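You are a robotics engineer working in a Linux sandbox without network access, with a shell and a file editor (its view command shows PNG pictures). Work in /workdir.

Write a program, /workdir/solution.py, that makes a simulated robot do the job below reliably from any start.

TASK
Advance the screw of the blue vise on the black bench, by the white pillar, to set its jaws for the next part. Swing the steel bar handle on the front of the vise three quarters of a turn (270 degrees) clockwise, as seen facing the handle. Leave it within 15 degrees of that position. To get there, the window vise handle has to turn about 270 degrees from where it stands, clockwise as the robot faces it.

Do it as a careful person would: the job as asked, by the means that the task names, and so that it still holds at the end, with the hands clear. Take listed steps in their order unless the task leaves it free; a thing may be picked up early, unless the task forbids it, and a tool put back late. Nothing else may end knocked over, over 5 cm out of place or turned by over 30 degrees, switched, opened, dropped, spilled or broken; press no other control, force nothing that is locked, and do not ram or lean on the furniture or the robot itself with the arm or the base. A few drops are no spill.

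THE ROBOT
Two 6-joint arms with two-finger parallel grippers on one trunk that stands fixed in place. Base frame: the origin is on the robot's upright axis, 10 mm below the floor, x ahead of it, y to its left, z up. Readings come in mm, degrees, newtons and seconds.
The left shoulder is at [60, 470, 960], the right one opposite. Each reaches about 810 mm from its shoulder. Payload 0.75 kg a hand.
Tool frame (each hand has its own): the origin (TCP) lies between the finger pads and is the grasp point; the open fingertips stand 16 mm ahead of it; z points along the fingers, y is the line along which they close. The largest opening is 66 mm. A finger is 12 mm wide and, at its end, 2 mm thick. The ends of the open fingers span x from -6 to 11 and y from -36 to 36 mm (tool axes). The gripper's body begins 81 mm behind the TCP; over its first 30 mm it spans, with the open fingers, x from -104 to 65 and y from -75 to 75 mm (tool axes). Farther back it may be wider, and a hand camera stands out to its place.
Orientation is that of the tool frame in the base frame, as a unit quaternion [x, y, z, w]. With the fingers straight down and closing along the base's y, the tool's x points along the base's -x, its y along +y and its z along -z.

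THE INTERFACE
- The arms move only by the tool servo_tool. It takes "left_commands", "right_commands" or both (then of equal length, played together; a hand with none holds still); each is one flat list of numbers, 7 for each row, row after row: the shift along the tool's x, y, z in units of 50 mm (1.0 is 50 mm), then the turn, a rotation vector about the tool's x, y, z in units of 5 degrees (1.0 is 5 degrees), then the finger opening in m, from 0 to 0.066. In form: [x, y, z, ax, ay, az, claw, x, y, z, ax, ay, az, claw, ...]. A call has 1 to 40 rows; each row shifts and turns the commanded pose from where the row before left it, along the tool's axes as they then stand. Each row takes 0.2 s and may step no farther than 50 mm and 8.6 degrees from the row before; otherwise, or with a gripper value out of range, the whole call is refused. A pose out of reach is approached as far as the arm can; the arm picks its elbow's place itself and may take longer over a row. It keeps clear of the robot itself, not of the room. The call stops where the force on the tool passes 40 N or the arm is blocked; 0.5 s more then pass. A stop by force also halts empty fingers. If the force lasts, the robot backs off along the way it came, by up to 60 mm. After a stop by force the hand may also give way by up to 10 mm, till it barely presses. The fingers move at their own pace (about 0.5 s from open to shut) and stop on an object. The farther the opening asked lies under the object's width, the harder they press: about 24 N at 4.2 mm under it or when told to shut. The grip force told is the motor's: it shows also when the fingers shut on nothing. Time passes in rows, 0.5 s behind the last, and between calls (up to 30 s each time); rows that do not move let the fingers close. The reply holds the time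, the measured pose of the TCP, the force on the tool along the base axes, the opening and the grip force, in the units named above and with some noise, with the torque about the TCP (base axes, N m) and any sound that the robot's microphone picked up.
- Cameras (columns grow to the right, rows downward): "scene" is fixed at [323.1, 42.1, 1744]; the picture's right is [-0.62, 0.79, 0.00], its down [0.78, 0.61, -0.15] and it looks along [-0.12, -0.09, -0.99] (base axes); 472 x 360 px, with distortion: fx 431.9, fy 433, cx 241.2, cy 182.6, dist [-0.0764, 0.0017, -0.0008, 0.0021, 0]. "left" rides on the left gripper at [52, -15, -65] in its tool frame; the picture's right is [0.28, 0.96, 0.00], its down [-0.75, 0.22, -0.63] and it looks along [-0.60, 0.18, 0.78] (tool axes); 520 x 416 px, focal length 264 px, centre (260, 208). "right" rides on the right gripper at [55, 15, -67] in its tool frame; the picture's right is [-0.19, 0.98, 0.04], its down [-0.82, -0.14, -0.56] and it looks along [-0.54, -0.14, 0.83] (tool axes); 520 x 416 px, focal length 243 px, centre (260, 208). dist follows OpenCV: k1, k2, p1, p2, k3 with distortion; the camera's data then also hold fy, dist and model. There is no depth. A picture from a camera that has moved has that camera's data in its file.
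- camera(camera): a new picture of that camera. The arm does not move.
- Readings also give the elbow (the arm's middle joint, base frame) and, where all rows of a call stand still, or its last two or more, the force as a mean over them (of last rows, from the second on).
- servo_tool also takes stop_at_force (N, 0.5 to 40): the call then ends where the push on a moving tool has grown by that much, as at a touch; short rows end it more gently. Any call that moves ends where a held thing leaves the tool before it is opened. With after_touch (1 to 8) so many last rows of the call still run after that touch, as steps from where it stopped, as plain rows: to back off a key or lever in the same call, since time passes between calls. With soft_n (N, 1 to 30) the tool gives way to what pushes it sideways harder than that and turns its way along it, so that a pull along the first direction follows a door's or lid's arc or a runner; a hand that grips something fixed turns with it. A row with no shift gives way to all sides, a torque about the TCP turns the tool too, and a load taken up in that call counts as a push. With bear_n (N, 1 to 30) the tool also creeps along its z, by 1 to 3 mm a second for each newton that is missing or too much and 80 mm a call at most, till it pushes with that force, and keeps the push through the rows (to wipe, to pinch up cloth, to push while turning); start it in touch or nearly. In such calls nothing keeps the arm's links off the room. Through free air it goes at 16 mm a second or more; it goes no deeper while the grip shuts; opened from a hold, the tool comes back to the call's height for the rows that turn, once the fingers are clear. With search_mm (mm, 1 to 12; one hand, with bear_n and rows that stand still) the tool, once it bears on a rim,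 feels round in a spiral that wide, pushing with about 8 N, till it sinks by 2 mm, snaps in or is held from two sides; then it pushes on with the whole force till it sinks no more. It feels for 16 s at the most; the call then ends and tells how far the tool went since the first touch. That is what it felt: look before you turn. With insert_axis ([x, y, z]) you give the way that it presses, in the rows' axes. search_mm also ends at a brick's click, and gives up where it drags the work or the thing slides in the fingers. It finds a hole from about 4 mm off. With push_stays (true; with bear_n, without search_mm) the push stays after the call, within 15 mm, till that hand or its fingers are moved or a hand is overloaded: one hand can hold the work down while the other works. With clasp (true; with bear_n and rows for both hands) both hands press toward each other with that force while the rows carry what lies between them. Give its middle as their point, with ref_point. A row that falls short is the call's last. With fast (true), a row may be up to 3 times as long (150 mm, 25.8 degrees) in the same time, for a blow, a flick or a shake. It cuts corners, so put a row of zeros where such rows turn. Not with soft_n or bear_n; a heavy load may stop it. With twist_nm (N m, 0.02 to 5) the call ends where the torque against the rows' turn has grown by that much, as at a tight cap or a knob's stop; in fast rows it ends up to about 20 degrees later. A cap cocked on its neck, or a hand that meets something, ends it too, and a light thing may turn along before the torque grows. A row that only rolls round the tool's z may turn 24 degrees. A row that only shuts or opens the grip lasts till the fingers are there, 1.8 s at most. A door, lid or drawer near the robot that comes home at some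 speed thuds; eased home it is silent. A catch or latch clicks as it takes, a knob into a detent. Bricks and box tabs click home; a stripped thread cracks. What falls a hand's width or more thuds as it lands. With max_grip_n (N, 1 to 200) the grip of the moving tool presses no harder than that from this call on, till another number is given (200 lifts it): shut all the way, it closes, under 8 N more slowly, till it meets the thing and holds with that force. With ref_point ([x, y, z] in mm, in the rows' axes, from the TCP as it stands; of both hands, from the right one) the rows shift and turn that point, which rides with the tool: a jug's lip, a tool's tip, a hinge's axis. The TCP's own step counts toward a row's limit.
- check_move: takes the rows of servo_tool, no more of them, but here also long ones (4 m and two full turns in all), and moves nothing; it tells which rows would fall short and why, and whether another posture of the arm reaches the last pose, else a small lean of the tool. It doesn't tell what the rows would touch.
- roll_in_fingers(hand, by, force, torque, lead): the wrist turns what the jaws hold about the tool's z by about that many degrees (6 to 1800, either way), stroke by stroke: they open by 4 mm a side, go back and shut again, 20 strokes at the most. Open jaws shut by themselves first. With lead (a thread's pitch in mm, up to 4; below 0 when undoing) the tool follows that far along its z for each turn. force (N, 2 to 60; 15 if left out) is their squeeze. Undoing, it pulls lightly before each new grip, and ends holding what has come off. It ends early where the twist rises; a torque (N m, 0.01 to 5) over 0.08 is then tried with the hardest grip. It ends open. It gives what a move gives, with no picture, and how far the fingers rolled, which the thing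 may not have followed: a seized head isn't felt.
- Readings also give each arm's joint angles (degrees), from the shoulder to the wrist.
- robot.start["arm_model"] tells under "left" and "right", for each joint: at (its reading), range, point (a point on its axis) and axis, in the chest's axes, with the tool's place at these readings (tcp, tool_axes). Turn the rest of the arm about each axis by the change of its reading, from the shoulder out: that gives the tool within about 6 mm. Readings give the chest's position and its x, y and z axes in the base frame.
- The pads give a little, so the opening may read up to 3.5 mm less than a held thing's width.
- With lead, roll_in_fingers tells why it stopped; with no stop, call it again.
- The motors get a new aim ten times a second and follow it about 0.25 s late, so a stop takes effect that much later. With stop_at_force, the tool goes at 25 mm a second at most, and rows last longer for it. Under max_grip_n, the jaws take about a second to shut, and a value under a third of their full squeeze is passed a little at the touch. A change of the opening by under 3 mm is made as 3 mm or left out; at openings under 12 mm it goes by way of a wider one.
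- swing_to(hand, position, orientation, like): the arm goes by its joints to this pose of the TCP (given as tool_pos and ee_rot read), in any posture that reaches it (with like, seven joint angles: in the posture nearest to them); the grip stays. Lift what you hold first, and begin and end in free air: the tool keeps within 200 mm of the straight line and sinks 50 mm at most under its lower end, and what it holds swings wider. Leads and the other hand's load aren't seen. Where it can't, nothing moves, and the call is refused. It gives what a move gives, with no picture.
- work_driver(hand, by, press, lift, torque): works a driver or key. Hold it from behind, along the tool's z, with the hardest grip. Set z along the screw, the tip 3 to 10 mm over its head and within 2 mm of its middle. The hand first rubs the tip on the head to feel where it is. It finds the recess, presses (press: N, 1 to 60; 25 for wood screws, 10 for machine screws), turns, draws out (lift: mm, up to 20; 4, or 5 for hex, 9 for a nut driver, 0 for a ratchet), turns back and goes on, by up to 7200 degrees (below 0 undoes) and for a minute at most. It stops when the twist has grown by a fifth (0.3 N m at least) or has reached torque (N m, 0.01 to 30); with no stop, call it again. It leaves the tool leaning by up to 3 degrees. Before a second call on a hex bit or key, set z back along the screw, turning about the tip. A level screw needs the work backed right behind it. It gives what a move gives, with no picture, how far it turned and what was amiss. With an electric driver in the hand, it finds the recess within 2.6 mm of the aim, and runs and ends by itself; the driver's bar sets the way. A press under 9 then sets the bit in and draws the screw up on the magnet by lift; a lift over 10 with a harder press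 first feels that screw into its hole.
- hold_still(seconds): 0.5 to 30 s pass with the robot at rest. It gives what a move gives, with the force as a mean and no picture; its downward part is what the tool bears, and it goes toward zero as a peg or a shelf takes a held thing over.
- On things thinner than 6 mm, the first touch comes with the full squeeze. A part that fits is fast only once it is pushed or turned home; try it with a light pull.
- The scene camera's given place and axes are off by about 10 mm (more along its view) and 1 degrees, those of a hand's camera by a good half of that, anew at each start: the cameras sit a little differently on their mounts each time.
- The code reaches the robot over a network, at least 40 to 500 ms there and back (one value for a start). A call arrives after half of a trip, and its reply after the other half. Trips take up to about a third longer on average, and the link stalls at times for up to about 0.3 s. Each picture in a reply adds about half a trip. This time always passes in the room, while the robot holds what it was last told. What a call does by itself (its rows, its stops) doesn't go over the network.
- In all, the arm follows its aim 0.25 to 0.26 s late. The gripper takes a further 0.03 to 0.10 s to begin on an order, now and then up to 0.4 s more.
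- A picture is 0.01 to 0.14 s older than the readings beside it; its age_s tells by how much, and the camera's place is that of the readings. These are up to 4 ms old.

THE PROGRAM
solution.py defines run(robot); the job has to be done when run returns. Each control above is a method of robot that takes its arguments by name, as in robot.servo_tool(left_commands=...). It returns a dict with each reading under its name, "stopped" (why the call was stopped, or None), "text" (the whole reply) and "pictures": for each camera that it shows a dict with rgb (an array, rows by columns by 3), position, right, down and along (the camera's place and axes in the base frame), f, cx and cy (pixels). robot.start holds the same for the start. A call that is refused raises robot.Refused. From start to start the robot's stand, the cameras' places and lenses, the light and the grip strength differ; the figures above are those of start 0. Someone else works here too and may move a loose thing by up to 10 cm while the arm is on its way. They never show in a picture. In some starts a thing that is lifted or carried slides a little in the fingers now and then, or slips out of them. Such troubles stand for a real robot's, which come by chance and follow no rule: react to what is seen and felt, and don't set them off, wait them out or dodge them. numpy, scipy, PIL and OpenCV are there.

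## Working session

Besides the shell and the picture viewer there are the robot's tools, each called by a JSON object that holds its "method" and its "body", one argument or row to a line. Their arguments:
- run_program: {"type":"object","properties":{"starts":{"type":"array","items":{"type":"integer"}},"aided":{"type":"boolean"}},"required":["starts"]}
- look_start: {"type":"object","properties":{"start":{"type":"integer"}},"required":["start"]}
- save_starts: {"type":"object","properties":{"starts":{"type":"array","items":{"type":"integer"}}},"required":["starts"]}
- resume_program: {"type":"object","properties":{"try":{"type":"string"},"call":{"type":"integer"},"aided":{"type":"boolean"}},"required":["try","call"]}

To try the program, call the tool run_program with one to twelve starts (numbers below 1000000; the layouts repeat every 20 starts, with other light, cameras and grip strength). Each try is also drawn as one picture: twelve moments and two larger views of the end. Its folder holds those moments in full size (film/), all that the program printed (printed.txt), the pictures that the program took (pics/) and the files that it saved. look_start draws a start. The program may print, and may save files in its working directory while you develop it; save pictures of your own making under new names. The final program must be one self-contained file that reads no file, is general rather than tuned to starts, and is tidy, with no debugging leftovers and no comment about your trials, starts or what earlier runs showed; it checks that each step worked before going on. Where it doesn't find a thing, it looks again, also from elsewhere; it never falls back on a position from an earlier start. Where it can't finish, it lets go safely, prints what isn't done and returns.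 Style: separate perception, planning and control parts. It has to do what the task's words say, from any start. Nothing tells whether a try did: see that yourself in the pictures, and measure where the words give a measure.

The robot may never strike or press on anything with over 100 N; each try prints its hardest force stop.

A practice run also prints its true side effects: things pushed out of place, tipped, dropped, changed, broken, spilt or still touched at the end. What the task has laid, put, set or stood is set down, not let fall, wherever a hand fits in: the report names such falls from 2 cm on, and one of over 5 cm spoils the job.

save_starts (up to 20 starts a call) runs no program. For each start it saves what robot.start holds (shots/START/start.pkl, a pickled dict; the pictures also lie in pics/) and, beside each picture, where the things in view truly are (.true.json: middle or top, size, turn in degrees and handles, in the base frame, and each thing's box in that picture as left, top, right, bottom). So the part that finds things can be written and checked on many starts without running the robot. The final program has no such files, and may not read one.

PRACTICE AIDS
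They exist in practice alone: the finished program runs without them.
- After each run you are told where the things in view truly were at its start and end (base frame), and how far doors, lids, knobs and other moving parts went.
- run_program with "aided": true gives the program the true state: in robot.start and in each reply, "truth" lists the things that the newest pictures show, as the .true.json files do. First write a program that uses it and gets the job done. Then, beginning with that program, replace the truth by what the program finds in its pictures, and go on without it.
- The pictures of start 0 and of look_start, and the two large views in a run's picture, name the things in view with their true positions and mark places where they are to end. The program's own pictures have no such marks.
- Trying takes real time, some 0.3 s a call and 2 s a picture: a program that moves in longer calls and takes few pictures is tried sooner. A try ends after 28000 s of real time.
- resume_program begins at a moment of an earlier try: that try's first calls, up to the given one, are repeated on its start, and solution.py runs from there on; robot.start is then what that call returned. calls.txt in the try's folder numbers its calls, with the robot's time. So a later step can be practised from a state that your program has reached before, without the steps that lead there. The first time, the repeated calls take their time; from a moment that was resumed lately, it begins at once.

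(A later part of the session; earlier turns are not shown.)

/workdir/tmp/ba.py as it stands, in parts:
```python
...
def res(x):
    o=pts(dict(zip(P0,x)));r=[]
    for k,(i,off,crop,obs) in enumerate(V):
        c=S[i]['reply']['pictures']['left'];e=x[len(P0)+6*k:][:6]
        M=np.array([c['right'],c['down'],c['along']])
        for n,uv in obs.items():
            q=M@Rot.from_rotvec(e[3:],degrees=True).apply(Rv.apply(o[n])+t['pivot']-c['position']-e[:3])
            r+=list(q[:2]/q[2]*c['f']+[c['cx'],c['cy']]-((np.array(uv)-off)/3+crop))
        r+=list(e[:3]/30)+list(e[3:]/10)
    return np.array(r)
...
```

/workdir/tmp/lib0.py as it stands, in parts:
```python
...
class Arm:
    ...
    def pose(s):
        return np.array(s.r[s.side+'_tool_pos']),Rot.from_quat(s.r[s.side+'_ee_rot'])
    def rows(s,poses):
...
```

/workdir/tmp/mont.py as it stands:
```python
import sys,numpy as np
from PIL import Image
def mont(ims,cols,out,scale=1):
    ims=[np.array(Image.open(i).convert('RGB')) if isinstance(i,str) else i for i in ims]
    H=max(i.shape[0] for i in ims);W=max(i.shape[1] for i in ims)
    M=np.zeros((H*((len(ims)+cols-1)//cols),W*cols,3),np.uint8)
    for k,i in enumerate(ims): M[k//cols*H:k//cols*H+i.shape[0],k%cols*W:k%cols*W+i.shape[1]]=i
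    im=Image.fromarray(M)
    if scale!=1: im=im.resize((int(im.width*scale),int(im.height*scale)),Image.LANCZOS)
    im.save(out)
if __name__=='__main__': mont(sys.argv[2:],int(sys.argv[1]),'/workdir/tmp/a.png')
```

View /workdir/tmp/a.png

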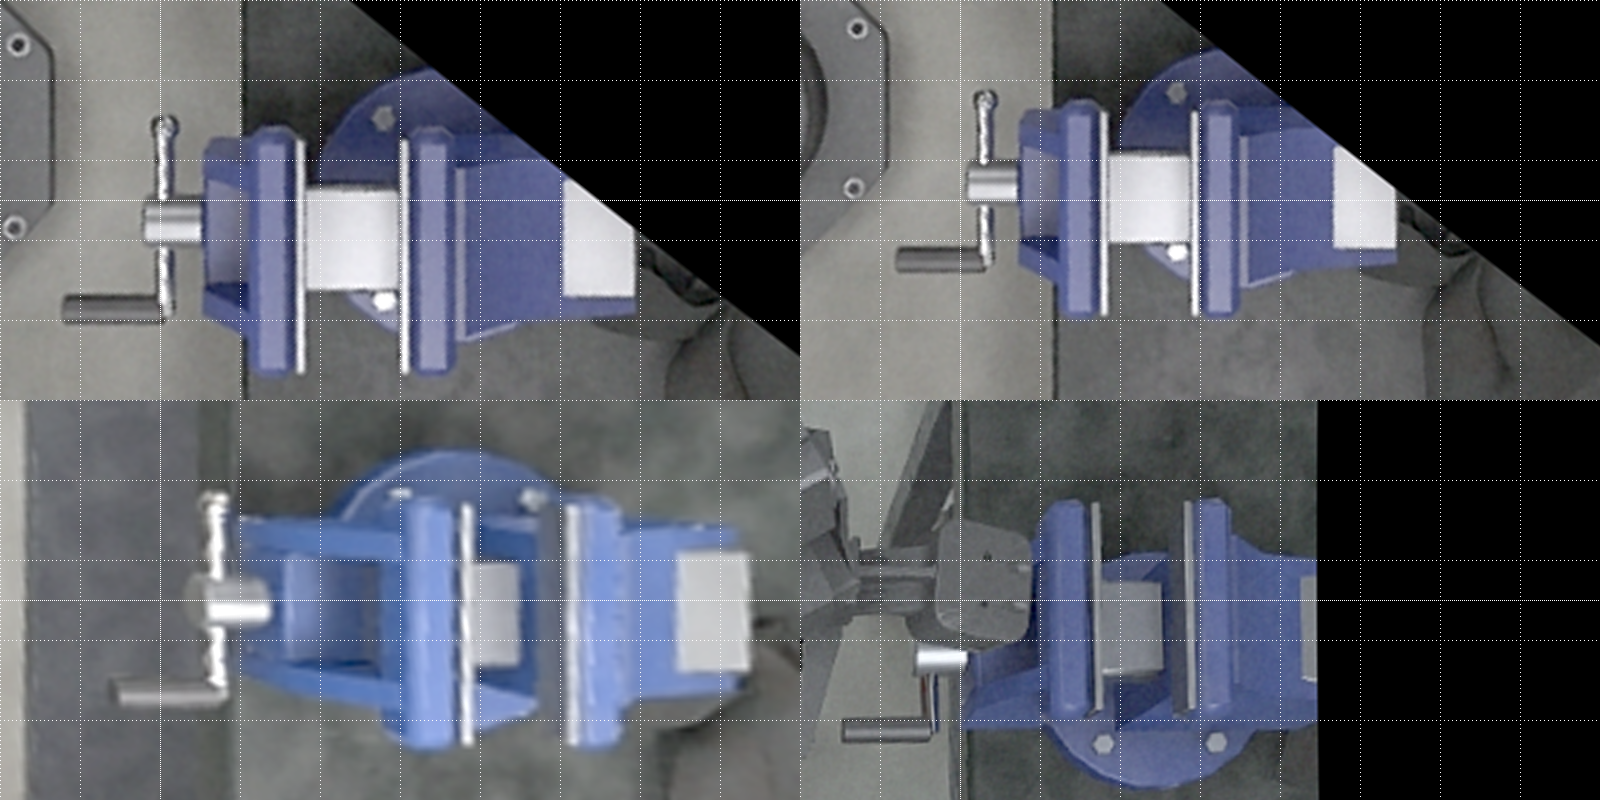

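```bash
cd /workdir; mkdir -p src; cat > src/a_head.py <<'E'
"""Turn the handle of the blue bench vise three quarters of a turn clockwise.

The left hand takes the grip on the end of the bar and swings it round in short
strokes. Before and after every stroke its camera measures the bar's angle against
the body of the vise, so the job ends on what is seen, not on what was commanded.

Units are mm and degrees. The vise frame has its origin where the bar crosses the
screw, x along the screw away from the robot and z up. The handle's angle is its
turn about that x (clockwise for the robot), zero with the grip level on the right.
"""
from dataclasses import dataclass

import cv2
import numpy as np
from scipy.ndimage import map_coordinates
from scipy.optimize import least_squares
from scipy.spatial import ConvexHull
from scipy.spatial.transform import Rotation

TURN = 270.0            # what the task asks for
TOLERANCE = 15.0        # what the task allows
GOOD_ENOUGH = 4.0       # what the program works toward
CRANK_RADIUS = 52.0     # from the screw to the middle of the grip
SCREW_LEAD = 5.0        # advance of the jaw in one turn
X, Y, Z = np.eye(3)


class CannotFinish(Exception):
    """The job cannot be carried on; the message says why."""


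# ------------------------------------------------------------------ geometry

def turn_by(rotation_vector):
    return Rotation.from_rotvec(rotation_vector, degrees=True)


def unit(vectors):
    return vectors / np.maximum(np.linalg.norm(vectors, axis=-1, keepdims=True), 1e-9)


def wrapped(angle):
    return (angle + 180.0) % 360.0 - 180.0


@dataclass
class Pose:
    position: np.ndarray
    rotation: Rotation

    def to_base(self, points):
        return self.rotation.apply(points) + self.position

    def to_local(self, points):
        return self.rotation.inv().apply(points - self.position)

    def axis(self, direction):
        return self.rotation.apply(direction)

    def shifted(self, shift):
        return Pose(self.position + shift, self.rotation)

    def swung(self, rotation_vector, centre):
        turn = turn_by(rotation_vector)
        return Pose(centre + turn.apply(self.position - centre), turn * self.rotation)

    def nudged(self, change):
        """This pose shifted by change[:3] and turned in place by change[3:]."""
        return Pose(self.position + change[:3], turn_by(change[3:]) * self.rotation)

    def change_to(self, other):
        turn = other.rotation * self.rotation.inv()
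        return np.r_[other.position - self.position, turn.as_rotvec(degrees=True)]

    def levelled(self):
        ahead = self.axis(X)
        return Pose(self.position, turn_by(Z * np.degrees(np.arctan2(ahead[1], ahead[0]))))


E
cat > src/b_perc.py <<'E'
# ------------------------------------------------------- perception: shapes

class Solid:
    """A convex body, given by its corners."""

    def __init__(self, corners, blue=False):
        hull = ConvexHull(np.array(corners, float))
        self.blue = blue
        self.faces = hull.equations
        self.planes = np.unique(hull.equations.round(5), axis=0)
        self.sides = np.array([(a, b) for a, around in enumerate(hull.neighbors)
                               for b in around if a < b])
        self.edges = np.array([hull.points[np.intersect1d(*hull.simplices[pair])]
                               for pair in self.sides])
        normals = self.faces[self.sides, :3]
        self.sharp = (normals[:, 0] * normals[:, 1]).sum(axis=1) < 0.5

    def entry(self, eye, rays):
        """The multiple of each ray at which it enters the body; inf where it misses."""
        height = self.planes[:, :3] @ eye + self.planes[:, 3]
        rate = rays @ self.planes[:, :3].T + 1e-12
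        crossing = -height / rate
        near = np.where(rate < 0, crossing, 0.0).max(axis=1)
        far = np.where(rate > 0, crossing, np.inf).min(axis=1)
        return np.where(near < far, near, np.inf)

    def contour(self, eye, spacing=3.0):
        """Points and directions of the silhouette and of the sharp edges facing the eye."""
        facing = (self.faces[:, :3] @ eye + self.faces[:, 3] > 0)[self.sides].sum(axis=1)
        edges = self.edges[(facing == 1) | ((facing == 2) & self.sharp)]
        spans = edges[:, 1] - edges[:, 0]
        counts = np.ceil(np.linalg.norm(spans, axis=1) / spacing).astype(int)
        shares = np.concatenate([(np.arange(n) + 0.5) / n for n in counts])
        spans = np.repeat(spans, counts, axis=0)
        return np.repeat(edges[:, 0], counts, axis=0) + spans * shares[:, None], unit(spans)


def box(xs, ys, zs):
    return [(x, y, z) for x in xs for y in ys for z in zs]


def chamfered_box(xs, ys, zs, chamfer):
    xi, yi, zi = [(low + chamfer, high - chamfer) for low, high in (xs, ys, zs)]
    return box(xs, yi, zi) + box(xi, ys, zi) + box(xi, yi, zs)


def circle(radius, count=16):
    angles = np.arange(count) * 2 * np.pi / count
    return radius * np.c_[np.cos(angles), np.sin(angles)]


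CHEEK_PROFILE = [(25.4, -25), (25.4, 34), (55, 86), (78, 86), (78, -25)]
HUB = Solid([(x, a, b) for a, b in circle(15) for x in (-10, 25.4)])
VISE_FRONT = [
    HUB,
    Solid([(x, y, z) for x, z in CHEEK_PROFILE for y in (32.5, 46.3)], blue=True),
    Solid([(x, y, z) for x, z in CHEEK_PROFILE for y in (-46.3, -32.5)], blue=True),
    Solid(box((25.5, 78), (-32.5, 32.5), (-25, 27)), blue=True),                # screw block
    Solid(chamfered_box((55, 80), (-67, 67), (59, 98), 8), blue=True),          # moving jaw
]
VISE_REAR = [
    Solid(box((66, 150), (-30, 30), (30, 54))),                                 # slide
    Solid(box((80, 85), (-64, 64), (66, 98))),                                  # jaw plates
    Solid(box((138, 143), (-64, 64), (66, 98))),
    Solid(chamfered_box((143, 168), (-67, 67), (59, 98), 8), blue=True),        # fixed jaw
    Solid(box((145, 270), (-44, 44), (-52, 70)), blue=True),                    # body
    Solid(box((232, 272), (-32, 32), (70, 76))),                                # anvil
    Solid([(178 + a, b, z) for a, b in circle(85) for z in (-65, -52)], blue=True),  # foot
]
VISE = VISE_FRONT + VISE_REAR
BAR = Solid([(a, y, b) for a, b in circle(5.5) for y in (-CRANK_RADIUS, CRANK_RADIUS)])
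BALL = Solid([(a, 56 + y, b) for y, r in circle(8.5, 12)[:7] for a, b in circle(r, 12)])
GRIP = Solid([(x, a - CRANK_RADIUS, b) for a, b in circle(8) for x in (-60, -3)])
HANDLE = [BAR, BALL, GRIP]

# The open fingers in the tool frame, with a margin for the camera's mounting error.
FINGERS = [Solid(box((-9, 12), (side * 29, side * 40), (20,))
                 + box((-40, 32), (side * 29, side * 75), (-70,))) for side in (-1, 1)]


def visible_contour(solid, scenery, eye):
    points, directions = solid.contour(eye)
    entries = [other.entry(eye, points - eye) for other in scenery if other is not solid]
    clear = np.min(entries, axis=0) > 0.995
    return points[clear], directions[clear]


# ----------------------------------------------------- perception: pictures

class View:
    """One picture with its camera; tool is the hand's pose if the camera rides on it."""

    def __init__(self, picture, tool=None):
        self.eye = np.array(picture["position"], float)
        self.axes = np.array([picture["right"], picture["down"], picture["along"]], float)
        self.focal = np.array([picture["f"], picture.get("fy", picture["f"])])
        self.centre = np.array([picture["cx"], picture["cy"]])
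        self.radial = picture.get("dist", (0.0, 0.0))[:2]
        rgb = cv2.GaussianBlur(np.asarray(picture["rgb"], np.float32), (0, 0), 0.8)
        rgb /= np.median((rgb + 1) / (rgb + 1).mean(axis=2, keepdims=True), axis=(0, 1))
        self.tone = np.sqrt(rgb / max(np.median(rgb), 1.0))
        self.free = self._beside_fingers(tool, rgb.shape[:2])
        chroma = (rgb[..., 2] - rgb[..., :2].mean(axis=2)) / (rgb[..., 2] + 10)
        self.blue = np.clip((chroma - 0.27) / 0.08, -1, 1) * self.free

    def _beside_fingers(self, tool, shape):
        if tool is None:
            return np.ones(shape, np.float32)
        rows, columns = np.mgrid[2:shape[0]:4, 2:shape[1]:4]
        rays = tool.rotation.inv().apply(self.rays(np.c_[columns.ravel(), rows.ravel()]))
        entries = np.min([f.entry(tool.to_local(self.eye), rays) for f in FINGERS], axis=0)
        free = np.isinf(entries).reshape(rows.shape).astype(np.float32)
        return cv2.resize(free, shape[::-1], interpolation=cv2.INTER_NEAREST)

    def _stretch(self, flat):
        square = (flat ** 2).sum(axis=-1, keepdims=True).clip(max=1.5)
        return 1 + self.radial[0] * square + self.radial[1] * square ** 2

    def project(self, points):
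        seen = (points - self.eye) @ self.axes.T
        flat = seen[..., :2] / np.maximum(seen[..., 2:], 1.0)
        return flat * self._stretch(flat) * self.focal + self.centre

    def rays(self, pixels):
        flat = (pixels - self.centre) / self.focal
        return unit(np.c_[flat / self._stretch(flat), np.ones(len(flat))] @ self.axes)

    @staticmethod
    def sample(image, pixels, outside="constant"):
        return map_coordinates(image, [pixels[..., 1], pixels[..., 0]], order=1, mode=outside)

    def edge_lines(self, pose, points, directions):
        """Pixels and unit normals of contour points, and which of them are in plain sight."""
        pixels = self.project(pose.to_base(points))
        along = unit(self.project(pose.to_base(points + directions)) - pixels)
        return pixels, along[:, ::-1] * (-1, 1), self.sample(self.free, pixels) > 0.99

    def contrast(self, pixels, normals):
        """From 0 to 1, how plainly the colour changes along the normals."""
        steps = [self.sample(channel, pixels + normals, "nearest")
                 - self.sample(channel, pixels - normals, "nearest")
                 for channel in self.tone.transpose(2, 0, 1)]
        size = np.linalg.norm(steps, axis=0)
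        return size / (size + 0.15)


def blue_surface(view, vise):
    """Evenly spread points on the blue paint in sight, and the area each stands for."""
    eye = vise.to_local(view.eye)
    middle = np.array([90.0, 0.0, 20.0])
    sideways = unit(np.cross(middle - eye, X + Z))
    upward = unit(np.cross(middle - eye, sideways))
    step = 6.0
    grid = np.mgrid[-200:200:step, -200:200:step].reshape(2, -1).T
    rays = middle - eye + grid @ np.array([sideways, upward])
    entries = np.array([solid.entry(eye, rays) for solid in VISE])
    reach = entries.min(axis=0)
    blue = np.isfinite(reach) & np.array([s.blue for s in VISE])[entries.argmin(axis=0)]
    return eye + rays[blue] * reach[blue, None], (step * reach[blue]) ** 2


def guess_from_blue_patch(view):
    """A rough pose from the place and size of the largest blue patch, or None."""
    blue = (view.blue > 0).astype(np.uint8)
    blue = cv2.morphologyEx(blue, cv2.MORPH_OPEN, np.ones((3, 3), np.uint8))
    labels = cv2.connectedComponents(cv2.dilate(blue, np.ones((15, 15), np.uint8)))[1] * blue
    sizes = np.bincount(labels.ravel(), minlength=2)[1:]
    if sizes.max() < 400:
        return None
    patch = np.argwhere(labels == sizes.argmax() + 1)[:, ::-1]
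    ray = view.rays(patch.mean(axis=0, keepdims=True))[0]
    vise = Pose(view.eye + 500 * ray, Rotation.identity())
    for _ in range(3):
        points, areas = blue_surface(view, vise)
        distance = view.focal[0] * np.sqrt(areas.sum() / len(patch))
        vise = Pose(view.eye + distance * ray - points.mean(axis=0), vise.rotation)
    return vise


def fit_to_paint(view, vise, lean):
    """Search round a pose for the one whose paint covers the picture's blue best.

    lean is about how many degrees the camera's axes may be off.
    """
    random = np.random.default_rng(0)
    for reach in (1.0, 0.6, 0.3):
        points, areas = blue_surface(view, vise)
        offsets = vise.rotation.apply(points)
        sight = vise.position - view.eye
        spread = np.diag(np.r_[[40.0] * 3, lean, lean, 10.0] ** 2)
        spread[:3, :3] += np.outer(sight, sight) * 0.15 ** 2
        mean, spread = np.zeros(6), spread * reach ** 2
        leaning = vise.levelled().change_to(vise)[3:5]
        for _ in range(8):
            changes = random.multivariate_normal(mean, spread, 400)
            placed = (offsets @ turn_by(changes[:, 3:]).as_matrix().transpose(0, 2, 1)
                      + (vise.position + changes[:, :3])[:, None])
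            depths = np.linalg.norm(placed - view.eye, axis=2)
            cover = (view.sample(view.blue, view.project(placed)) * areas / depths ** 2).sum(axis=1)
            doubt = (((leaning + changes[:, 3:5]) / lean) ** 2).sum(axis=1)
            best = changes[np.argsort(cover - 0.005 * abs(cover) * doubt)[-40:]]
            mean, spread = best.mean(axis=0), 0.8 * np.cov(best.T) + 0.2 * spread
        vise = vise.nudged(mean)
    return vise


def paint_agreement(view, vise):
    """The share of the model's paint in sight that is blue in the picture."""
    pixels = view.project(vise.to_base(blue_surface(view, vise)[0]))
    in_sight = view.sample(view.free, pixels) > 0.99
    return (view.sample(view.blue, pixels) > 0).sum() / max(in_sight.sum(), len(pixels) / 5, 1)


def fit_to_edges(view, vise):
    """Refine a pose on the edges of the vise's front; also the share of them that match."""
    start, matched = vise, 0.0
    for window in (8.0, 6.0, 5.0, 4.0, 3.0, 3.0):
        contours = [visible_contour(s, VISE, vise.to_local(view.eye)) for s in VISE_FRONT]
        points, directions = (np.concatenate(part) for part in zip(*contours))
        pixels, normals, in_sight = view.edge_lines(vise, points, directions)
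        if in_sight.sum() < 100:
            return vise, 0.0
        points, pixels, normals = points[in_sight], pixels[in_sight], normals[in_sight]
        offsets = np.arange(-window, window + 0.1, 0.5)
        contrast = view.contrast(pixels + offsets[:, None, None] * normals, normals)
        peaks = (contrast[1:-1] >= contrast[:-2]) & (contrast[1:-1] > contrast[2:])
        merit = contrast[1:-1] * peaks * np.exp(-0.5 * (offsets[1:-1, None] / window) ** 2)
        found = pixels + offsets[1:-1][merit.argmax(axis=0), None] * normals
        weights = merit.max(axis=0)

        def misses(pose):
            return ((view.project(pose.to_base(points)) - found) * normals).sum(axis=1)

        fit = least_squares(lambda change: weights * misses(start.nudged(change)),
                            start.change_to(vise), loss="cauchy", f_scale=window / 6, max_nfev=30)
        vise = start.nudged(fit.x)
        matched = np.mean((abs(misses(vise)) < 1.5) & (weights > 0.2))
    return vise, matched


def handle_evidence(view, vise, angle):
    """How well the picture shows the bar, its bright ball and its dark grip at this angle."""
    handle = vise.swung(vise.axis(X) * angle, vise.position)
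    eye = handle.to_local(view.eye)
    evidence = []
    for solid in HANDLE:
        points, directions = visible_contour(solid, HANDLE + [HUB], eye)
        if len(points) == 0:
            evidence.append(0.0)
            continue
        pixels, normals, in_sight = view.edge_lines(handle, points, directions)
        across = view.contrast(pixels, normals) - view.contrast(pixels, normals[:, ::-1] * (-1, 1))
        evidence.append(across[in_sight].sum() / max(len(points), 15))
    return evidence


E
cat > tmp/test1.py <<'E'
import sys,pickle,json,time,numpy as np,cv2
sys.path.insert(0,'/workdir/tmp')
from mont import mont
exec(open('/workdir/src/a_head.py').read()+open('/workdir/src/b_perc.py').read())
np.set_printoptions(precision=1,suppress=True,linewidth=200)
def truepose(t): return Pose(np.array(t['pivot']),turn_by(Z*np.degrees(np.arcsin(t['axis'][1]))))
def draw(pic,view,vise,angle=None,solids=None,sc=1):
    im=(255*(pic['rgb']/255.)**.6).astype(np.uint8).copy()
    im[view.free<.5]=im[view.free<.5]*np.array([1,.7,.7])
    im=cv2.resize(im,None,fx=sc,fy=sc,interpolation=cv2.INTER_CUBIC)
    def dots(p,c):
        for u,v in np.round((view.project(p)+.5)*sc-.5).astype(int):
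            if 0<=u<im.shape[1] and 0<=v<im.shape[0]: im[v:v+2,u:u+2]=c
    for s in solids or VISE_FRONT:
        p=visible_contour(s,VISE,vise.to_local(view.eye))[0]
        if len(p): dots(vise.to_base(p),(255,255,0))
    if angle is not None:
        h=vise.swung(vise.axis(X)*angle,vise.position)
        for s in HANDLE:
            p=visible_contour(s,HANDLE+[HUB],h.to_local(view.eye))[0]
            if len(p): dots(h.to_base(p),(0,255,0))
    return im
if __name__=='__main__':
  cam=sys.argv[1];ims=[]
  for s in range(20):
    d=pickle.load(open(f'/workdir/shots/{s}/start.pkl','rb'));pic=d['pictures'][cam]
    t=[t for t in json.load(open(f'/workdir/shots/{s}/pics/000_scene.true.json'))['things'] if 'handle' in t['name']][0]
    t0=time.time()
    v=View(pic,None if cam=='scene' else Pose(np.array(d[cam+'_tool_pos']),Rotation.from_quat(d[cam+'_ee_rot'])))
    g=guess_from_blue_patch(v)
    if g is None: print(s,'none');continue
    f=fit_to_paint(v,g,1 if cam=='scene' else 4);T=truepose(t)
    if cam=='scene':
        print(s,T.change_to(g)[:3],T.change_to(f),round(paint_agreement(v,f),2),round(time.time()-t0,1));ims.append(draw(pic,v,f,None,VISE));continue
    e,m=fit_to_edges(v,f)
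    A=np.arange(-180,180,2);ev=np.array([handle_evidence(v,e,a) for a in A]);k=ev.sum(1).argmax()
    print(s,T.change_to(f),T.change_to(e),round(paint_agreement(v,e),2),round(m,2),A[k],ev[k]*100,ev[k-90]*100,round(time.time()-t0,1))
    ims.append(draw(pic,v,e,A[k]))
  mont(ims[:12],4,'/workdir/tmp/a.png',.9)
E
python3 tmp/test1.py scene; python3 tmp/test1.py left
```

```text
0 [ -15.6  -32.3 -242.8] [ -6.6 -19.8  -2.7  -0.2  -2.    1.1] 0.96 0.6
1 [-39.1 -12.9  14.8] [-18.1  -0.8   0.9   1.3   0.8  -0.9] 0.91 0.7
2 [  46.6    5.4 -124.2] [  1.6 -23.1  12.5   1.1  -0.1   1.7] 0.78 0.7
3 [  2.7  -6.1 -61.6] [  6.6  -7.4 -19.6  -0.2   0.1   1. ] 0.91 0.7
4 [ -4.    2.  -81.2] [ 10.7 -13.  -16.3   0.1  -0.8   0.4] 0.97 0.7
5 [-3.8 -7.9  6.2] [ -4.8 -18.7   2.6   1.3  -0.3   1.2] 0.85 0.7
6 [-45.6  21.7  66.6] [-0.3  1.   4.5 -0.3  0.7  0.9] 0.93 0.6
7 [ -41.4   -8.2 -833.2] [   12.8   121.7 -1504.8    -0.4     0.7   -41.7] 0.78 0.6
8 [-16.   10.  -22.1] [ -4.1  -7.4 -18.5   0.7   0.5   0.3] 0.97 0.7
9 [-41.7  12.3  66.9] [ 1.6  6.  10.1  0.2  0.8  1. ] 0.93 0.6
10 [-28.9  21.6 -95.7] [ -5.3   1.3 -16.2   0.3  -0.    0.1] 0.97 0.7
11 [-36.   17.   42.3] [-0.1  8.5 -7.9 -0.2 -0.3 -0.6] 0.9 0.7
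12 [-126.9   89.8 -477.9] [ 8.2 -3.2 -4.2  0.4 -0.7 -0.7] 1.0 0.6
13 [ 133.8    3.4 -146.8] [ 238.   -40.3 -277.3   -0.2   -1.1   25.1] 0.76 0.6
14 [ -96.5   95.8 -394. ] [-5.9 -4.3 -9.9  0.6  0.3  0.5] 0.98 0.7
15 [-5.5 11.8 -0.5] [-4.6 -5.9 -7.3  1.1  0.2  1.7] 0.85 0.8
16 [-33.4 -36.3 105.5] [ 15.4 -30.7  18.7  -0.6  -0.5  -0.2] 0.95 0.6
17 [-11.7   1.7 -15.1] [ -2.5  -3.3 -24.4   1.4   0.9   0.1] 0.89 0.7
18 [-124.4  123.3 -450.4] [  8.8  -1.3 -15.5   0.4  -0.5  -0.3] 0.99 0.6
19 [-43.3   7.2  62.3] [-2.3  6.5 13.   0.   0.3  2.3] 0.91 0.6
0 [14.5  4.7 -2.5  0.9 -8.6 -2.6] [ 6.5  6.6  2.   0.8 -4.8 -4.2] 0.94 0.85 -4 [41.7 31.1 -3.8] [40.8 -3.2 -3. ] 0.7
1 [ 4.1  1.4 -8.2 -0.9  2.5 -1.5] [ 1.4  1.3 -8.8 -1.7 -0.4 -3.7] 0.97 0.87 -2 [41.7 29.9  0. ] [40.5  0.  -7.7] 0.8
2 [-2.4  0.3  0.7  0.1  0.6 -2. ] [-1.2  1.2 -1.5  0.3 -4.5 -3.2] 0.94 0.86 0 [43.4 -0.2  6.2] [41.2 -3.1 -1. ] 0.7
3 none
4 [ -3.4  -8.1  -4.1  -8.4  -3.1 -13.4] [-10.7 -15.1   0.6  -2.4  -2.3  -4.1] 0.92 0.88 -2 [33.6 31.1  0. ] [31.8  0.  -4.2] 0.8
5 [ -5.2   9.5 -14.   -1.    4.4   1.6] [ -5.6  10.1 -14.9  -2.    0.7   0.2] 0.9 0.79 -2 [37.9  7.1 14.6] [38.4 -2.9 -0.6] 0.8
6 none
7 [-6.2 -7.2  7.2  6.5 -7.  15.8] [-8.7 -1.  10.3  0.3  1.   4.2] 1.0 0.77 2 [41.   0.  24.7] [38.2 -4.3  3.2] 0.8
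8 [-0.8 -7.8  3.5  3.  -4.3 -5.5] [ -0.7 -10.4   8.6   2.9   3.4  -3.6] 0.89 0.75 6 [14.7 22.2 12.2] [11.   0.  -1.4] 0.8
9 none
10 [ 3.5 -4.5 -8.   0.4  0.4 -0.1] [ 3.2 -4.1 -8.8 -0.8 -0.9 -2.5] 0.93 0.84 0 [39.3 29.4  7.8] [36.5 -7.4  3.2] 0.8
11 none
12 [ 2.4 10.6 -7.5  1.7  2.7  2.2] [ 2.7  8.1 -7.7  2.   2.7  2.8] 0.97 0.8 0 [27.1 30.7  0.1] [21.3  0.  -5.2] 0.8
13 [13.3 11.8  3.  -3.3 -5.  -3.6] [ 9.2  6.3  4.8  0.6 -1.6  2.9] 0.98 0.85 0 [32.8 36.   3.5] [30.3  0.  -2.3] 0.8
14 [ 2.3 -1.1 -4.4 -0.1 -5.2  3.9] [ 1.3  0.7 -4.7 -1.3 -5.1  1.2] 0.93 0.76 0 [41.3 32.1 14.4] [39.7 -4.4 -5.4] 0.7
15 [-14.1  -8.  -19.2   0.7  -6.5   4.6] [-13.8  -4.9 -16.5  -2.   -1.   -0.8] 0.91 0.83 2 [38.1  0.   6.8] [34.8 -4.7 -2.2] 0.8
16 none
17 [10.8  3.   7.9 -1.6 -0.3 -1. ] [ 5.6  3.2 10.5 -0.9  0.3 -0.9] 0.94 0.82 -4 [29.7 31.4  7. ] [28.8 -0.5 -4.9] 0.8
18 [ 11.7 -11.6 -18.2   3.2  -5.9  12.5] [  4.9  -6.5 -13.4  -1.2  -6.6   3.5] 0.98 0.88 -2 [21.6  0.  16.4] [20.8 -6.   0.5] 0.8
19 none
```

View /workdir/tmp/a.png

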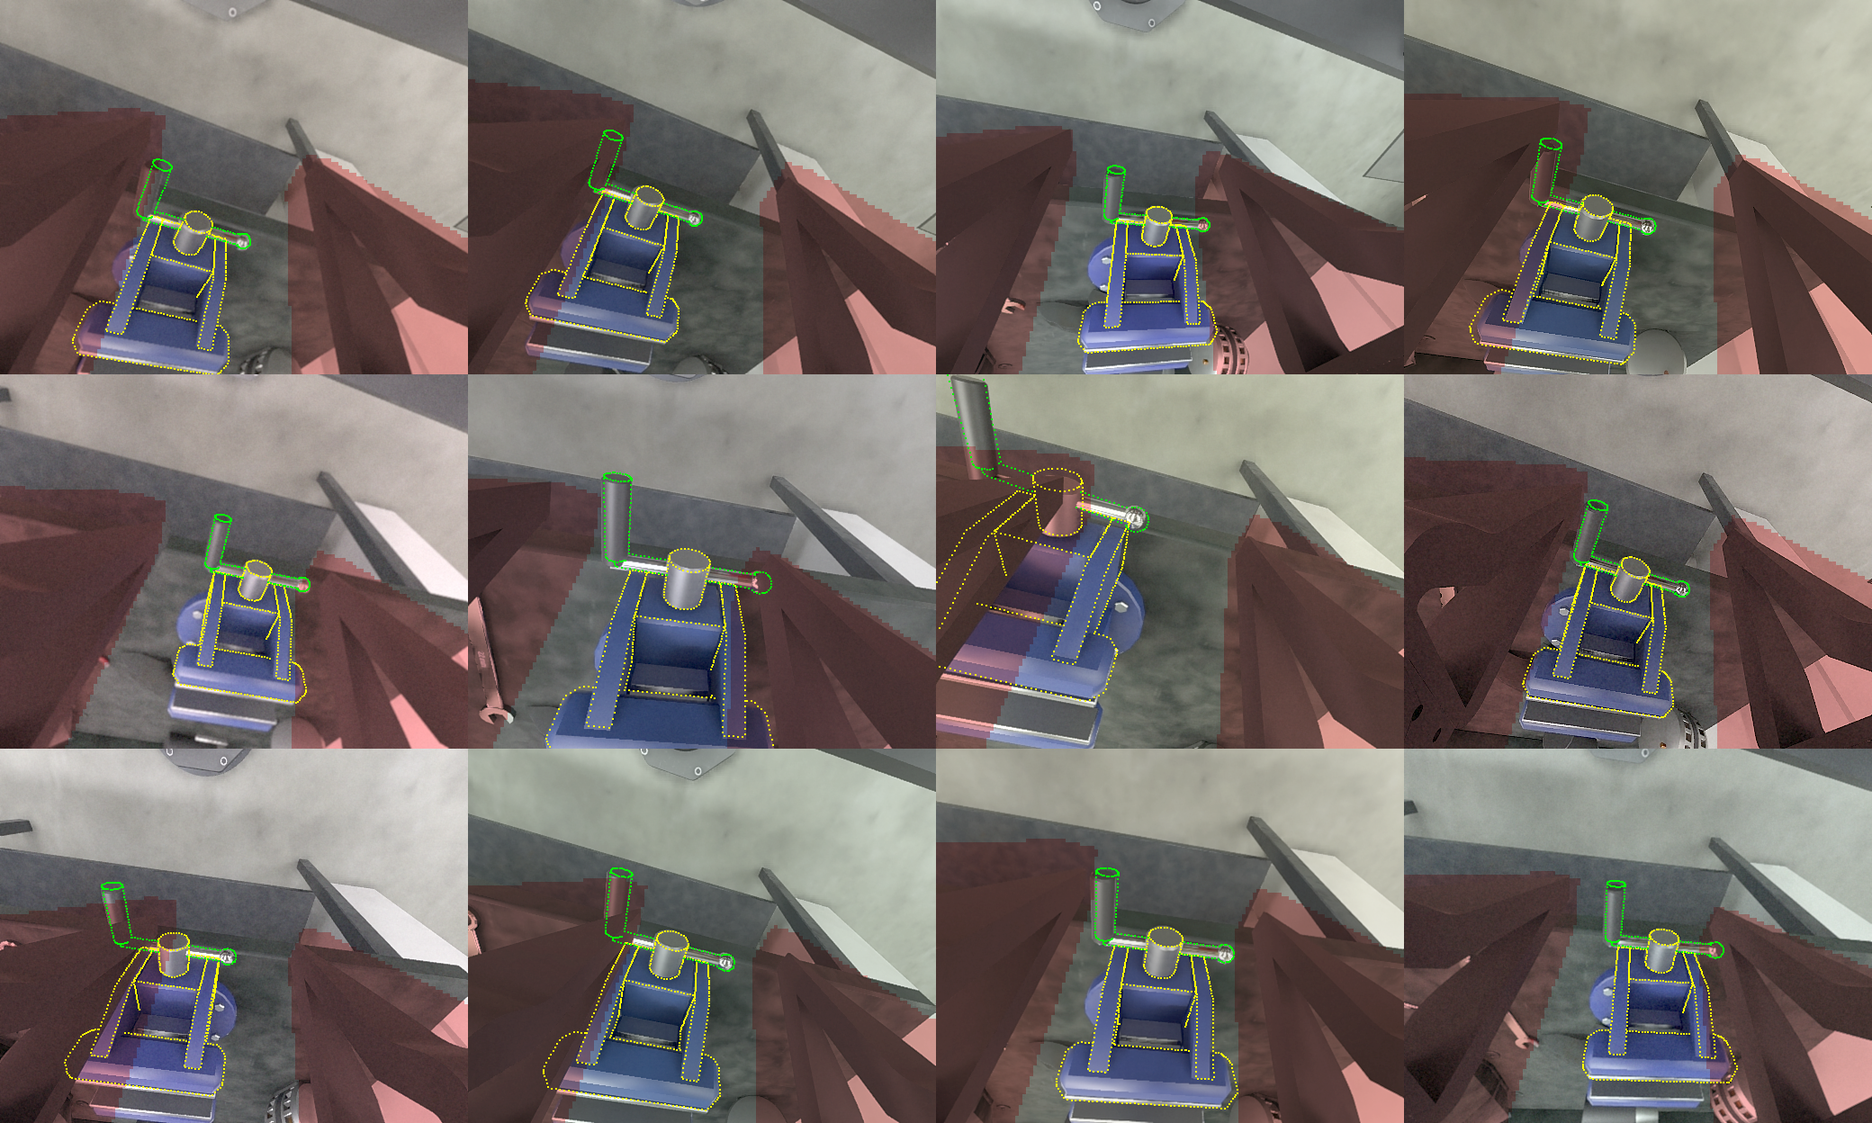

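```bash
cd /workdir; python3 - <<'E'
s=open('src/b_perc.py').read()
s=s.replace('''FINGERS = [Solid(box((-9, 12), (side * 29, side * 40), (20,))
                 + box((-40, 32), (side * 29, side * 75), (-70,))) for side in (-1, 1)]''','''FINGERS = [Solid(box((-6, 10), (side * 32, side * 40), (18,))
                 + box((-22, 30), (side * 32, side * 75), (-70,))) for side in (-1, 1)]''')
s+='''def handle_angle(view, vise, near=None):
    """The handle's angle, within a quarter turn of near if that is given; None if unclear."""
    angles = np.arange(-180.0, 180.0, 2) if near is None else near + np.arange(-88.0, 90.0, 2)
    scores = np.array([sum(handle_evidence(view, vise, a)) for a in angles])
    best = angles[scores.argmax()]
    rival = scores[abs(wrapped(angles - best)) > 15].max()
    if scores.max() < 0.25 or scores.max() < rival + 0.1:
        return None
    angles = best + np.arange(-4.0, 4.1, 0.5)
    scores = np.array([sum(handle_evidence(view, vise, a)) for a in angles])
    return float(np.average(angles, weights=(scores - 0.7 * scores.max()).clip(min=0)))


def spot_vise(view):
    """The vise's rough pose in a picture from afar, or None."""
    guess = guess_from_blue_patch(view)
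    if guess is None:
        return None
    vise = fit_to_paint(view, guess, lean=1.0)
    return vise.levelled() if paint_agreement(view, vise) > 0.7 else None


def locate_vise(view, expected=None):
    """The vise's pose in a picture of the hand's camera, or None if nothing fits well."""
    guesses = [g for g in (expected, guess_from_blue_patch(view)) if g is not None]
    guesses += [fit_to_paint(view, g, lean=4.0) for g in guesses]
    vise, matched = max((fit_to_edges(view, g) for g in guesses),
                        key=lambda fit: fit[1], default=(None, 0.0))
    if matched < 0.55 or paint_agreement(view, vise) < 0.7 or vise.axis(Z)[2] < 0.96:
        return None
    return vise


'''
open('src/b_perc.py','w').write(s)
E
cat > src/c_plan.py <<'E'
# ------------------------------------------------------------------ planning

WORK_TILT = 52.0            # of the fingers from straight down toward the vise
ROLL_RANGE = (-12.0, 44.0)  # about the screw; keeps the left wrist bent and off its stops
HOLD_AT = -40.0             # where the fingers cross the grip, along the screw
HELD_POINT = np.array([1.0, 0.0, -3.0])     # where the grip then lies in the tool frame
STAND_OFF = 75.0            # drawn back this far, the fingers are clear of the grip's sweep


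def hand_attitude(tilt, roll=0.0):
    return turn_by(X * roll) * turn_by(Y * (180.0 - tilt))


def rest_pose(side):
    """Near the hand's own shoulder, out of the scene camera's and the other arm's way."""
    return Pose(np.array([250.0, 320.0 if side == "left" else -320.0, 1120.0]), hand_attitude(0))


def survey_poses(spotted):
    """Views from close by the trunk: first toward the spotted vise, then along the bench."""
    targets = [np.array([430.0, y, 960.0]) for y in (180.0, 60.0, -60.0, 300.0)]
    for target in ([spotted.position] if spotted else []) + targets:
        position = np.array([250.0, np.clip(target[1], -60.0, 300.0), 1100.0])
        ahead, _, up = target - position
        yield Pose(position, hand_attitude(np.clip(np.degrees(np.arctan2(ahead, -up)) - 5, 20, 45)))


def viewing_poses(vise):
    """Views of the handle; the first has the hand turned as it will be for the grasp."""
    for tilt, roll, distance, aside in ((WORK_TILT, ROLL_RANGE[0], 135.0, 12.0),
                                        (WORK_TILT, 10.0, 150.0, 30.0),
                                        (40.0, 0.0, 180.0, 0.0)):
        rotation = vise.rotation * hand_attitude(tilt, roll)
        yield Pose(vise.position - rotation.apply([0.0, aside, distance]), rotation)


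def next_stroke(remaining):
    """Split what remains into equal strokes that the wrist can follow."""
    return remaining / np.ceil(abs(remaining) / (ROLL_RANGE[1] - ROLL_RANGE[0]))


def grasp_pose(vise, angle, stroke):
    rotation = vise.rotation * hand_attitude(WORK_TILT, ROLL_RANGE[0] - min(stroke, 0.0))
    grip = vise.to_base(turn_by(X * angle).apply([HOLD_AT, -CRANK_RADIUS, 0.0]))
    return Pose(grip - rotation.apply(HELD_POINT), rotation)


def drawn_back(pose, distance=STAND_OFF):
    return pose.shifted(-distance * pose.axis(Z))


def line(start, goal, step):
    change = start.change_to(goal)
    count = int(np.ceil(max(np.linalg.norm(change[:3]) / step, np.linalg.norm(change[3:]) / 6, 1)))
    return [start.nudged(change * share) for share in np.linspace(0, 1, count + 1)[1:]]


def arc(start, vise, stroke):
    """The poses of a hand that rides on the handle while it turns by stroke."""
    screw = vise.axis(X)
    angles = np.linspace(0, stroke, int(np.ceil(abs(stroke) / 4)) + 1)[1:]
    return [start.swung(screw * a, vise.position).shifted(screw * SCREW_LEAD * a / 360)
            for a in angles]


def held_angle(hand, vise):
    """The handle's angle as told by the place of the hand that holds its grip."""
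    _, y, z = vise.to_local(hand.to_base(HELD_POINT))
    return np.degrees(np.arctan2(-z, -y))


E
cat > src/d_ctrl.py <<'E'
# ------------------------------------------------------------------- control

WIDE_OPEN = 66.0
ROUND_GRIP = 58.0           # opening that passes the grip and stays off the hub
HELD_WIDTHS = (9.0, 21.0)   # openings at which the grip is between the pads


class Arm:
    """One arm, moved by poses in the base frame."""

    def __init__(self, robot, side):
        self.robot, self.side, self.reply = robot, side, robot.start
        self.aim = self.pose
        self.opening = WIDE_OPEN

    @property
    def pose(self):
        return Pose(np.array(self.reply[f"{self.side}_tool_pos"], float),
                    Rotation.from_quat(self.reply[f"{self.side}_ee_rot"]))

    @property
    def holds_grip(self):
        return HELD_WIDTHS[0] < self.reply[f"{self.side}_width"] < HELD_WIDTHS[1]

    def follow(self, poses, **limits):
        """Lead the aim through these poses; False if the arm was stopped or fell short."""
        for first in range(0, len(poses), 40):
            rows = []
            for pose in poses[first:first + 40]:
                turn = (self.aim.rotation.inv() * pose.rotation).as_rotvec(degrees=True)
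                rows += [*self.aim.to_local(pose.position) / 50, *turn / 5, self.opening / 1000]
                self.aim = pose
            commands = {f"{self.side}_commands": [float(value) for value in rows]}
            self.reply = self.robot.servo_tool(**commands, **limits)
            if self.reply["stopped"] or "out of reach" in self.reply["text"]:
                self.aim = self.pose
                return False
        return True

    def move_to(self, goal, within=12.0, step=25.0, **limits):
        """Go straight to a pose, then make up for what the soft joints leave short."""
        for _ in range(3):
            self.aim = self.pose
            if not self.follow(line(self.aim, goal, step), **limits):
                return False
            miss = np.linalg.norm(goal.position - self.pose.position)
            if miss < within:
                break
        return miss < within + 5

    def set_opening(self, opening):
        self.opening = opening
        self.follow([self.aim] * 2)

    def view(self):
        return View(self.robot.camera(camera=self.side)["pictures"][self.side], self.pose)


def find_vise(robot, arm):
    """Spot the vise from above, then make sure of it with the hand's camera."""
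    spotted = spot_vise(View(robot.camera(camera="scene")["pictures"]["scene"]))
    for pose in survey_poses(spotted):
        arm.move_to(pose)
        vise = locate_vise(arm.view(), spotted)
        if vise is not None:
            return vise
    raise CannotFinish("the vise was not found")


def read_handle(arm, expected, near=None):
    """Look at the vise from close by; its pose and the handle's angle."""
    arm.opening = WIDE_OPEN
    for pose in viewing_poses(expected):
        arm.move_to(pose)
        view = arm.view()
        vise = locate_vise(view, expected)
        angle = None if vise is None else handle_angle(view, vise, near)
        if angle is not None:
            return vise, angle
    raise CannotFinish("the handle cannot be made out")


def take_grip(arm, grasp):
    """Shut the fingers on the grip; False if they did not get it."""
    if not (arm.move_to(drawn_back(grasp), within=6.0)
            and arm.move_to(grasp, within=3.0, step=10.0)):
        return False
    arm.aim = arm.pose
    arm.set_opening(0.0)
    return arm.holds_grip


def swing_grip(arm, vise, grasp, stroke):
    """Carry the held grip round the screw by stroke."""
    # Shutting has centred the hand on the grip, which corrects the vise's place that way.
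    closing = grasp.axis(Y)
    vise = vise.shifted(closing * ((arm.pose.position - grasp.position) @ closing))
    goal = held_angle(arm.pose, vise) + stroke
    moving = arm.follow(arc(arm.pose, vise, stroke))
    for _ in range(4):
        lag = wrapped(goal - held_angle(arm.pose, vise))
        if not (moving and arm.holds_grip) or lag * np.sign(stroke) < 1.5:
            break
        push = np.cross(vise.axis(X), arm.pose.position - vise.position)
        moving = arm.follow(line(arm.aim, arm.aim.shifted(push * np.radians(np.clip(lag, -9, 9))), 3.0))


def let_go(arm):
    """Take the strain off the arm, open the fingers and draw them out of the grip's sweep."""
    strain = arm.aim.position - arm.pose.position
    if np.linalg.norm(strain) > 10:
        arm.follow(line(arm.aim, arm.aim.shifted(6 * unit(strain) - strain), 5.0))
    arm.set_opening(ROUND_GRIP)
    return arm.move_to(drawn_back(arm.pose), step=15.0)


def turn_handle(arm, vise):
    """Stroke and look in turn till the handle stands at its goal; how far it has turned."""
    vise, first = read_handle(arm, vise)
    angle, idle = first, 0
    for _ in range(14):
        remaining = first + TURN - angle
        if abs(remaining) < GOOD_ENOUGH or idle == 3:
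            break
        stroke = next_stroke(remaining)
        grasp = grasp_pose(vise, angle, stroke)
        if take_grip(arm, grasp):
            swing_grip(arm, vise, grasp, stroke)
        if not let_go(arm):
            raise CannotFinish("the hand does not come free of the handle")
        before = angle
        vise, angle = read_handle(arm, vise, near=before + stroke / 2)
        idle = idle + 1 if (angle - before) / stroke < 0.15 else 0
        print(f"The handle has turned {angle - first:.0f} of {TURN:.0f} degrees.")
    return angle - first


def run(robot):
    left, right = Arm(robot, "left"), Arm(robot, "right")
    try:
        for arm in (right, left):
            if not arm.move_to(rest_pose(arm.side), within=20.0):
                raise CannotFinish(f"the {arm.side} arm cannot get out of the way")
        turned = turn_handle(left, find_vise(robot, left))
        left.move_to(left.pose.shifted(60 * Z - 20 * X))
        if abs(turned - TURN) > TOLERANCE:
            raise CannotFinish(f"the handle got no nearer than {turned:.0f} degrees")
        print(f"Done: the handle stands {turned:.0f} degrees clockwise of where it was.")
    except (CannotFinish, robot.Refused) as trouble:
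        if left.opening < ROUND_GRIP:
            let_go(left)
        print(f"Not done, the handle is not set to {TURN:.0f} degrees: {trouble}.")
E
cat > src/z_dev.py <<'E'


# ---- development logger
import pickle
np.set_printoptions(precision=1,suppress=True,linewidth=200)
_run=run;_shots=[];_log=open('log.txt','w')
def _p(*a): print(*a,file=_log,flush=True)
class _Spy:
    def __init__(s,r): s.r=r;s.start=r.start;s.Refused=r.Refused;s.last=r.start
    def servo_tool(s,**k):
        s.last=s.r.servo_tool(**k);return s.last
    def camera(s,camera):
        r=s.r.camera(camera=camera);t=[t for t in r.get('truth',[]) if 'handle' in t['name']]
        _shots.append(dict(cam=camera,pic=r['pictures'][camera],truth=t[0] if t else None,pos=s.last['left_tool_pos'],rot=s.last['left_ee_rot'],w=s.last['left_width']))
        return r
_follow=Arm.follow
def _f(s,poses,**k):
    ok=_follow(s,poses,**k);r=s.reply;d=s.side
    import inspect
    who=[f.function for f in inspect.stack()[1:3]]
    _p(f"{r['clock']:6.1f}",'/'.join(who),len(poses),'lag',poses[-1].change_to(s.pose),'F',np.array(r[d+'_wrist_force']),'w',r[d+'_width'],r[d+'_gripper_force'],'q',np.array(r[d+'_joint angles']).round().astype(int),'' if ok else ('FAIL',r['stopped'],[l for l in r['text'].split('\n') if 'reach' in l]))
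    if not ok: print('FAIL',who,r['stopped'],[l for l in r['text'].split('\n') if 'reach' in l])
    if HELD_PICS and who[0]=='set_opening' and s.opening==0: s.robot.camera(camera='left')
    return ok
Arm.follow=_f
_ha=handle_angle
def handle_angle(view,vise,near=None):
    a=_ha(view,vise,near);t=_shots[-1]['truth']
    if t:
        T=Pose(np.array(t['pivot']),turn_by(Z*np.degrees(np.arcsin(t['axis'][1]))))
        _p('   LOOK',a and round(a,1),'true',t['now'],T.change_to(vise))
    else: _p('   LOOK',a,vise.position)
    return a
HELD_PICS=True
def run(robot):
    try: _run(_Spy(robot))
    finally: pickle.dump(_shots,open('shots.pkl','wb'))
E
cat > mk.sh <<'E'
cd /workdir; cat src/a_head.py src/b_perc.py src/c_plan.py src/d_ctrl.py > solution.py
[ "$1" = dev ] && cat src/z_dev.py >> solution.py; python3 -m py_compile solution.py
E
bash mk.sh dev
```

```text
(no output)
```

{"method": "run_program", "body": {
  "starts": [15,16,7,4],
  "aided": true
}}

```text
start 15: the program ran to its end; ended at 156 s after 94 calls; force stops 1, the hardest at 40 N; side effects: none; picture: runs/006_start15/film.png
truly, at the start (base frame, mm): window vise handle middle [359.0, 138.0, 971.0], turned to 0.0 degrees (shut 0.0, open 3600.0); window vise jaw middle [420.0, 158.0, 1000.0], slid to 0.0 (shut 0.0, open 50.0); combination wrench middle [611.0, -67.0, 910.0], turned 18.0 degrees; combination wrench middle [638.0, -234.0, 909.0], turned 71.0 degrees
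truly, at the end (base frame, mm): window vise handle middle [362.0, 151.0, 985.0], turned to 271.9 degrees (shut 0.0, open 3600.0); window vise jaw middle [424.0, 159.0, 1000.0], slid to 3.8 (shut 0.0, open 50.0)
truly, parts that move: window vise handle turns from 0 (shut) to 3600 (open) degrees: 0 at the start, 0 to 271.9 on the way, 271.9 at the end; window vise jaw slides from 0 (shut) to 50 (open) mm: 0 at the start, 0 to 3.8 on the way, 3.8 at the end
The handle has turned 48 of 270 degrees.
The handle has turned 81 of 270 degrees.
The handle has turned 115 of 270 degrees.
The handle has turned 161 of 270 degrees.
FAIL ['swing_grip', 'turn_handle'] stopped in row 10 (left hand): the force on the tool passed its limit at 40 N (the readings are from after the stop); the commanded pose is now the measured one []
The handle has turned 186 of 270 degrees.
The handle has turned 236 of 270 degrees.
The handle has turned 272 of 270 degrees.
Done: the handle stands 272 degrees clockwise of where it was.

start 16: the program ran to its end; ended at 135 s after 83 calls; force stops 0; side effects: none; picture: runs/006_start16/film.png
truly, at the start (base frame, mm): window vise handle middle [464.0, 69.0, 958.0], turned to 0.0 degrees (shut 0.0, open 3600.0); window vise jaw middle [527.0, 78.0, 987.0], slid to 0.0 (shut 0.0, open 50.0); combination wrench middle [664.0, -156.0, 897.0], turned -8.0 degrees; combination wrench middle [668.0, -275.0, 896.0], turned -48.0 degrees
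truly, at the end (base frame, mm): window vise handle middle [469.0, 82.0, 972.0], turned to 271.8 degrees (shut 0.0, open 3600.0); window vise jaw middle [531.0, 78.0, 987.0], slid to 3.8 (shut 0.0, open 50.0)
truly, parts that move: window vise handle turns from 0 (shut) to 3600 (open) degrees: 0 at the start, 0 to 271.8 on the way, 271.8 at the end; window vise jaw slides from 0 (shut) to 50 (open) mm: 0 at the start, 0 to 3.8 on the way, 3.8 at the end
The handle has turned 49 of 270 degrees.
The handle has turned 102 of 270 degrees.
The handle has turned 154 of 270 degrees.
The handle has turned 193 of 270 degrees.
The handle has turned 234 of 270 degrees.
The handle has turned 270 of 270 degrees.
Done: the handle stands 270 degrees clockwise of where it was.

start 7: the program ran to its end; ended at 228 s after 161 calls; force stops 0; side effects: none; picture: runs/006_start7/film.png
truly, at the start (base frame, mm): window vise handle middle [383.0, 158.0, 962.0], turned to 0.0 degrees (shut 0.0, open 3600.0); window vise jaw middle [444.0, 178.0, 991.0], slid to 0.0 (shut 0.0, open 50.0); combination wrench middle [620.0, -28.0, 901.0], turned 2.0 degrees; combination wrench middle [653.0, -174.0, 900.0], turned 62.0 degrees
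truly, at the end (base frame, mm): window vise handle middle [385.0, 170.0, 975.0], turned to 277.0 degrees (shut 0.0, open 3600.0); window vise jaw middle [448.0, 179.0, 991.0], slid to 3.8 (shut 0.0, open 50.0); combination wrench middle [601.0, -410.0, 900.0], turned 39.0 degrees
truly, parts that move: window vise handle turns from 0 (shut) to 3600 (open) degrees: 0 at the start, 0 to 284.2 on the way, 277 at the end; window vise jaw slides from 0 (shut) to 50 (open) mm: 0 at the start, 0 to 3.9 on the way, 3.8 at the end
The handle has turned 55 of 270 degrees.
The handle has turned 91 of 270 degrees.
The handle has turned 122 of 270 degrees.
The handle has turned 163 of 270 degrees.
The handle has turned 211 of 270 degrees.
The handle has turned 246 of 270 degrees.
The handle has turned 276 of 270 degrees.
The handle has turned 279 of 270 degrees.
The handle has turned 277 of 270 degrees.
The handle has turned 276 of 270 degrees.
The handle has turned 277 of 270 degrees.
The handle has turned 277 of 270 degrees.
Done: the handle stands 277 degrees clockwise of where it was.

start 4: the program ran to its end; ended at 192 s after 131 calls; force stops 0; side effects: none; picture: runs/006_start4/film.png
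truly, at the start (base frame, mm): window vise handle middle [442.0, 145.0, 974.0], turned to 0.0 degrees (shut 0.0, open 3600.0); window vise jaw middle [505.0, 158.0, 1003.0], slid to 0.0 (shut 0.0, open 50.0); combination wrench middle [659.0, -187.0, 912.0], turned 34.0 degrees; combination wrench middle [608.0, -355.0, 913.0], turned 46.0 degrees
truly, at the end (base frame, mm): window vise handle middle [446.0, 158.0, 988.0], turned to 273.6 degrees (shut 0.0, open 3600.0); window vise jaw middle [508.0, 158.0, 1003.0], slid to 3.8 (shut 0.0, open 50.0); combination wrench middle [608.0, -355.0, 913.0], turned 46.0 degrees
truly, parts that move: window vise handle turns from 0 (shut) to 3600 (open) degrees: 0 at the start, 0 to 287.4 on the way, 273.6 at the end; window vise jaw slides from 0 (shut) to 50 (open) mm: 0 at the start, 0 to 4 on the way, 3.8 at the end
The handle has turned 43 of 270 degrees.
The handle has turned 72 of 270 degrees.
The handle has turned 109 of 270 degrees.
The handle has turned 155 of 270 degrees.
The handle has turned 192 of 270 degrees.
The handle has turned 240 of 270 degrees.
The handle has turned 281 of 270 degrees.
The handle has turned 274 of 270 degrees.
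The handle has turned 276 of 270 degrees.
The handle has turned 272 of 270 degrees.
Done: the handle stands 272 degrees clockwise of where it was.
```

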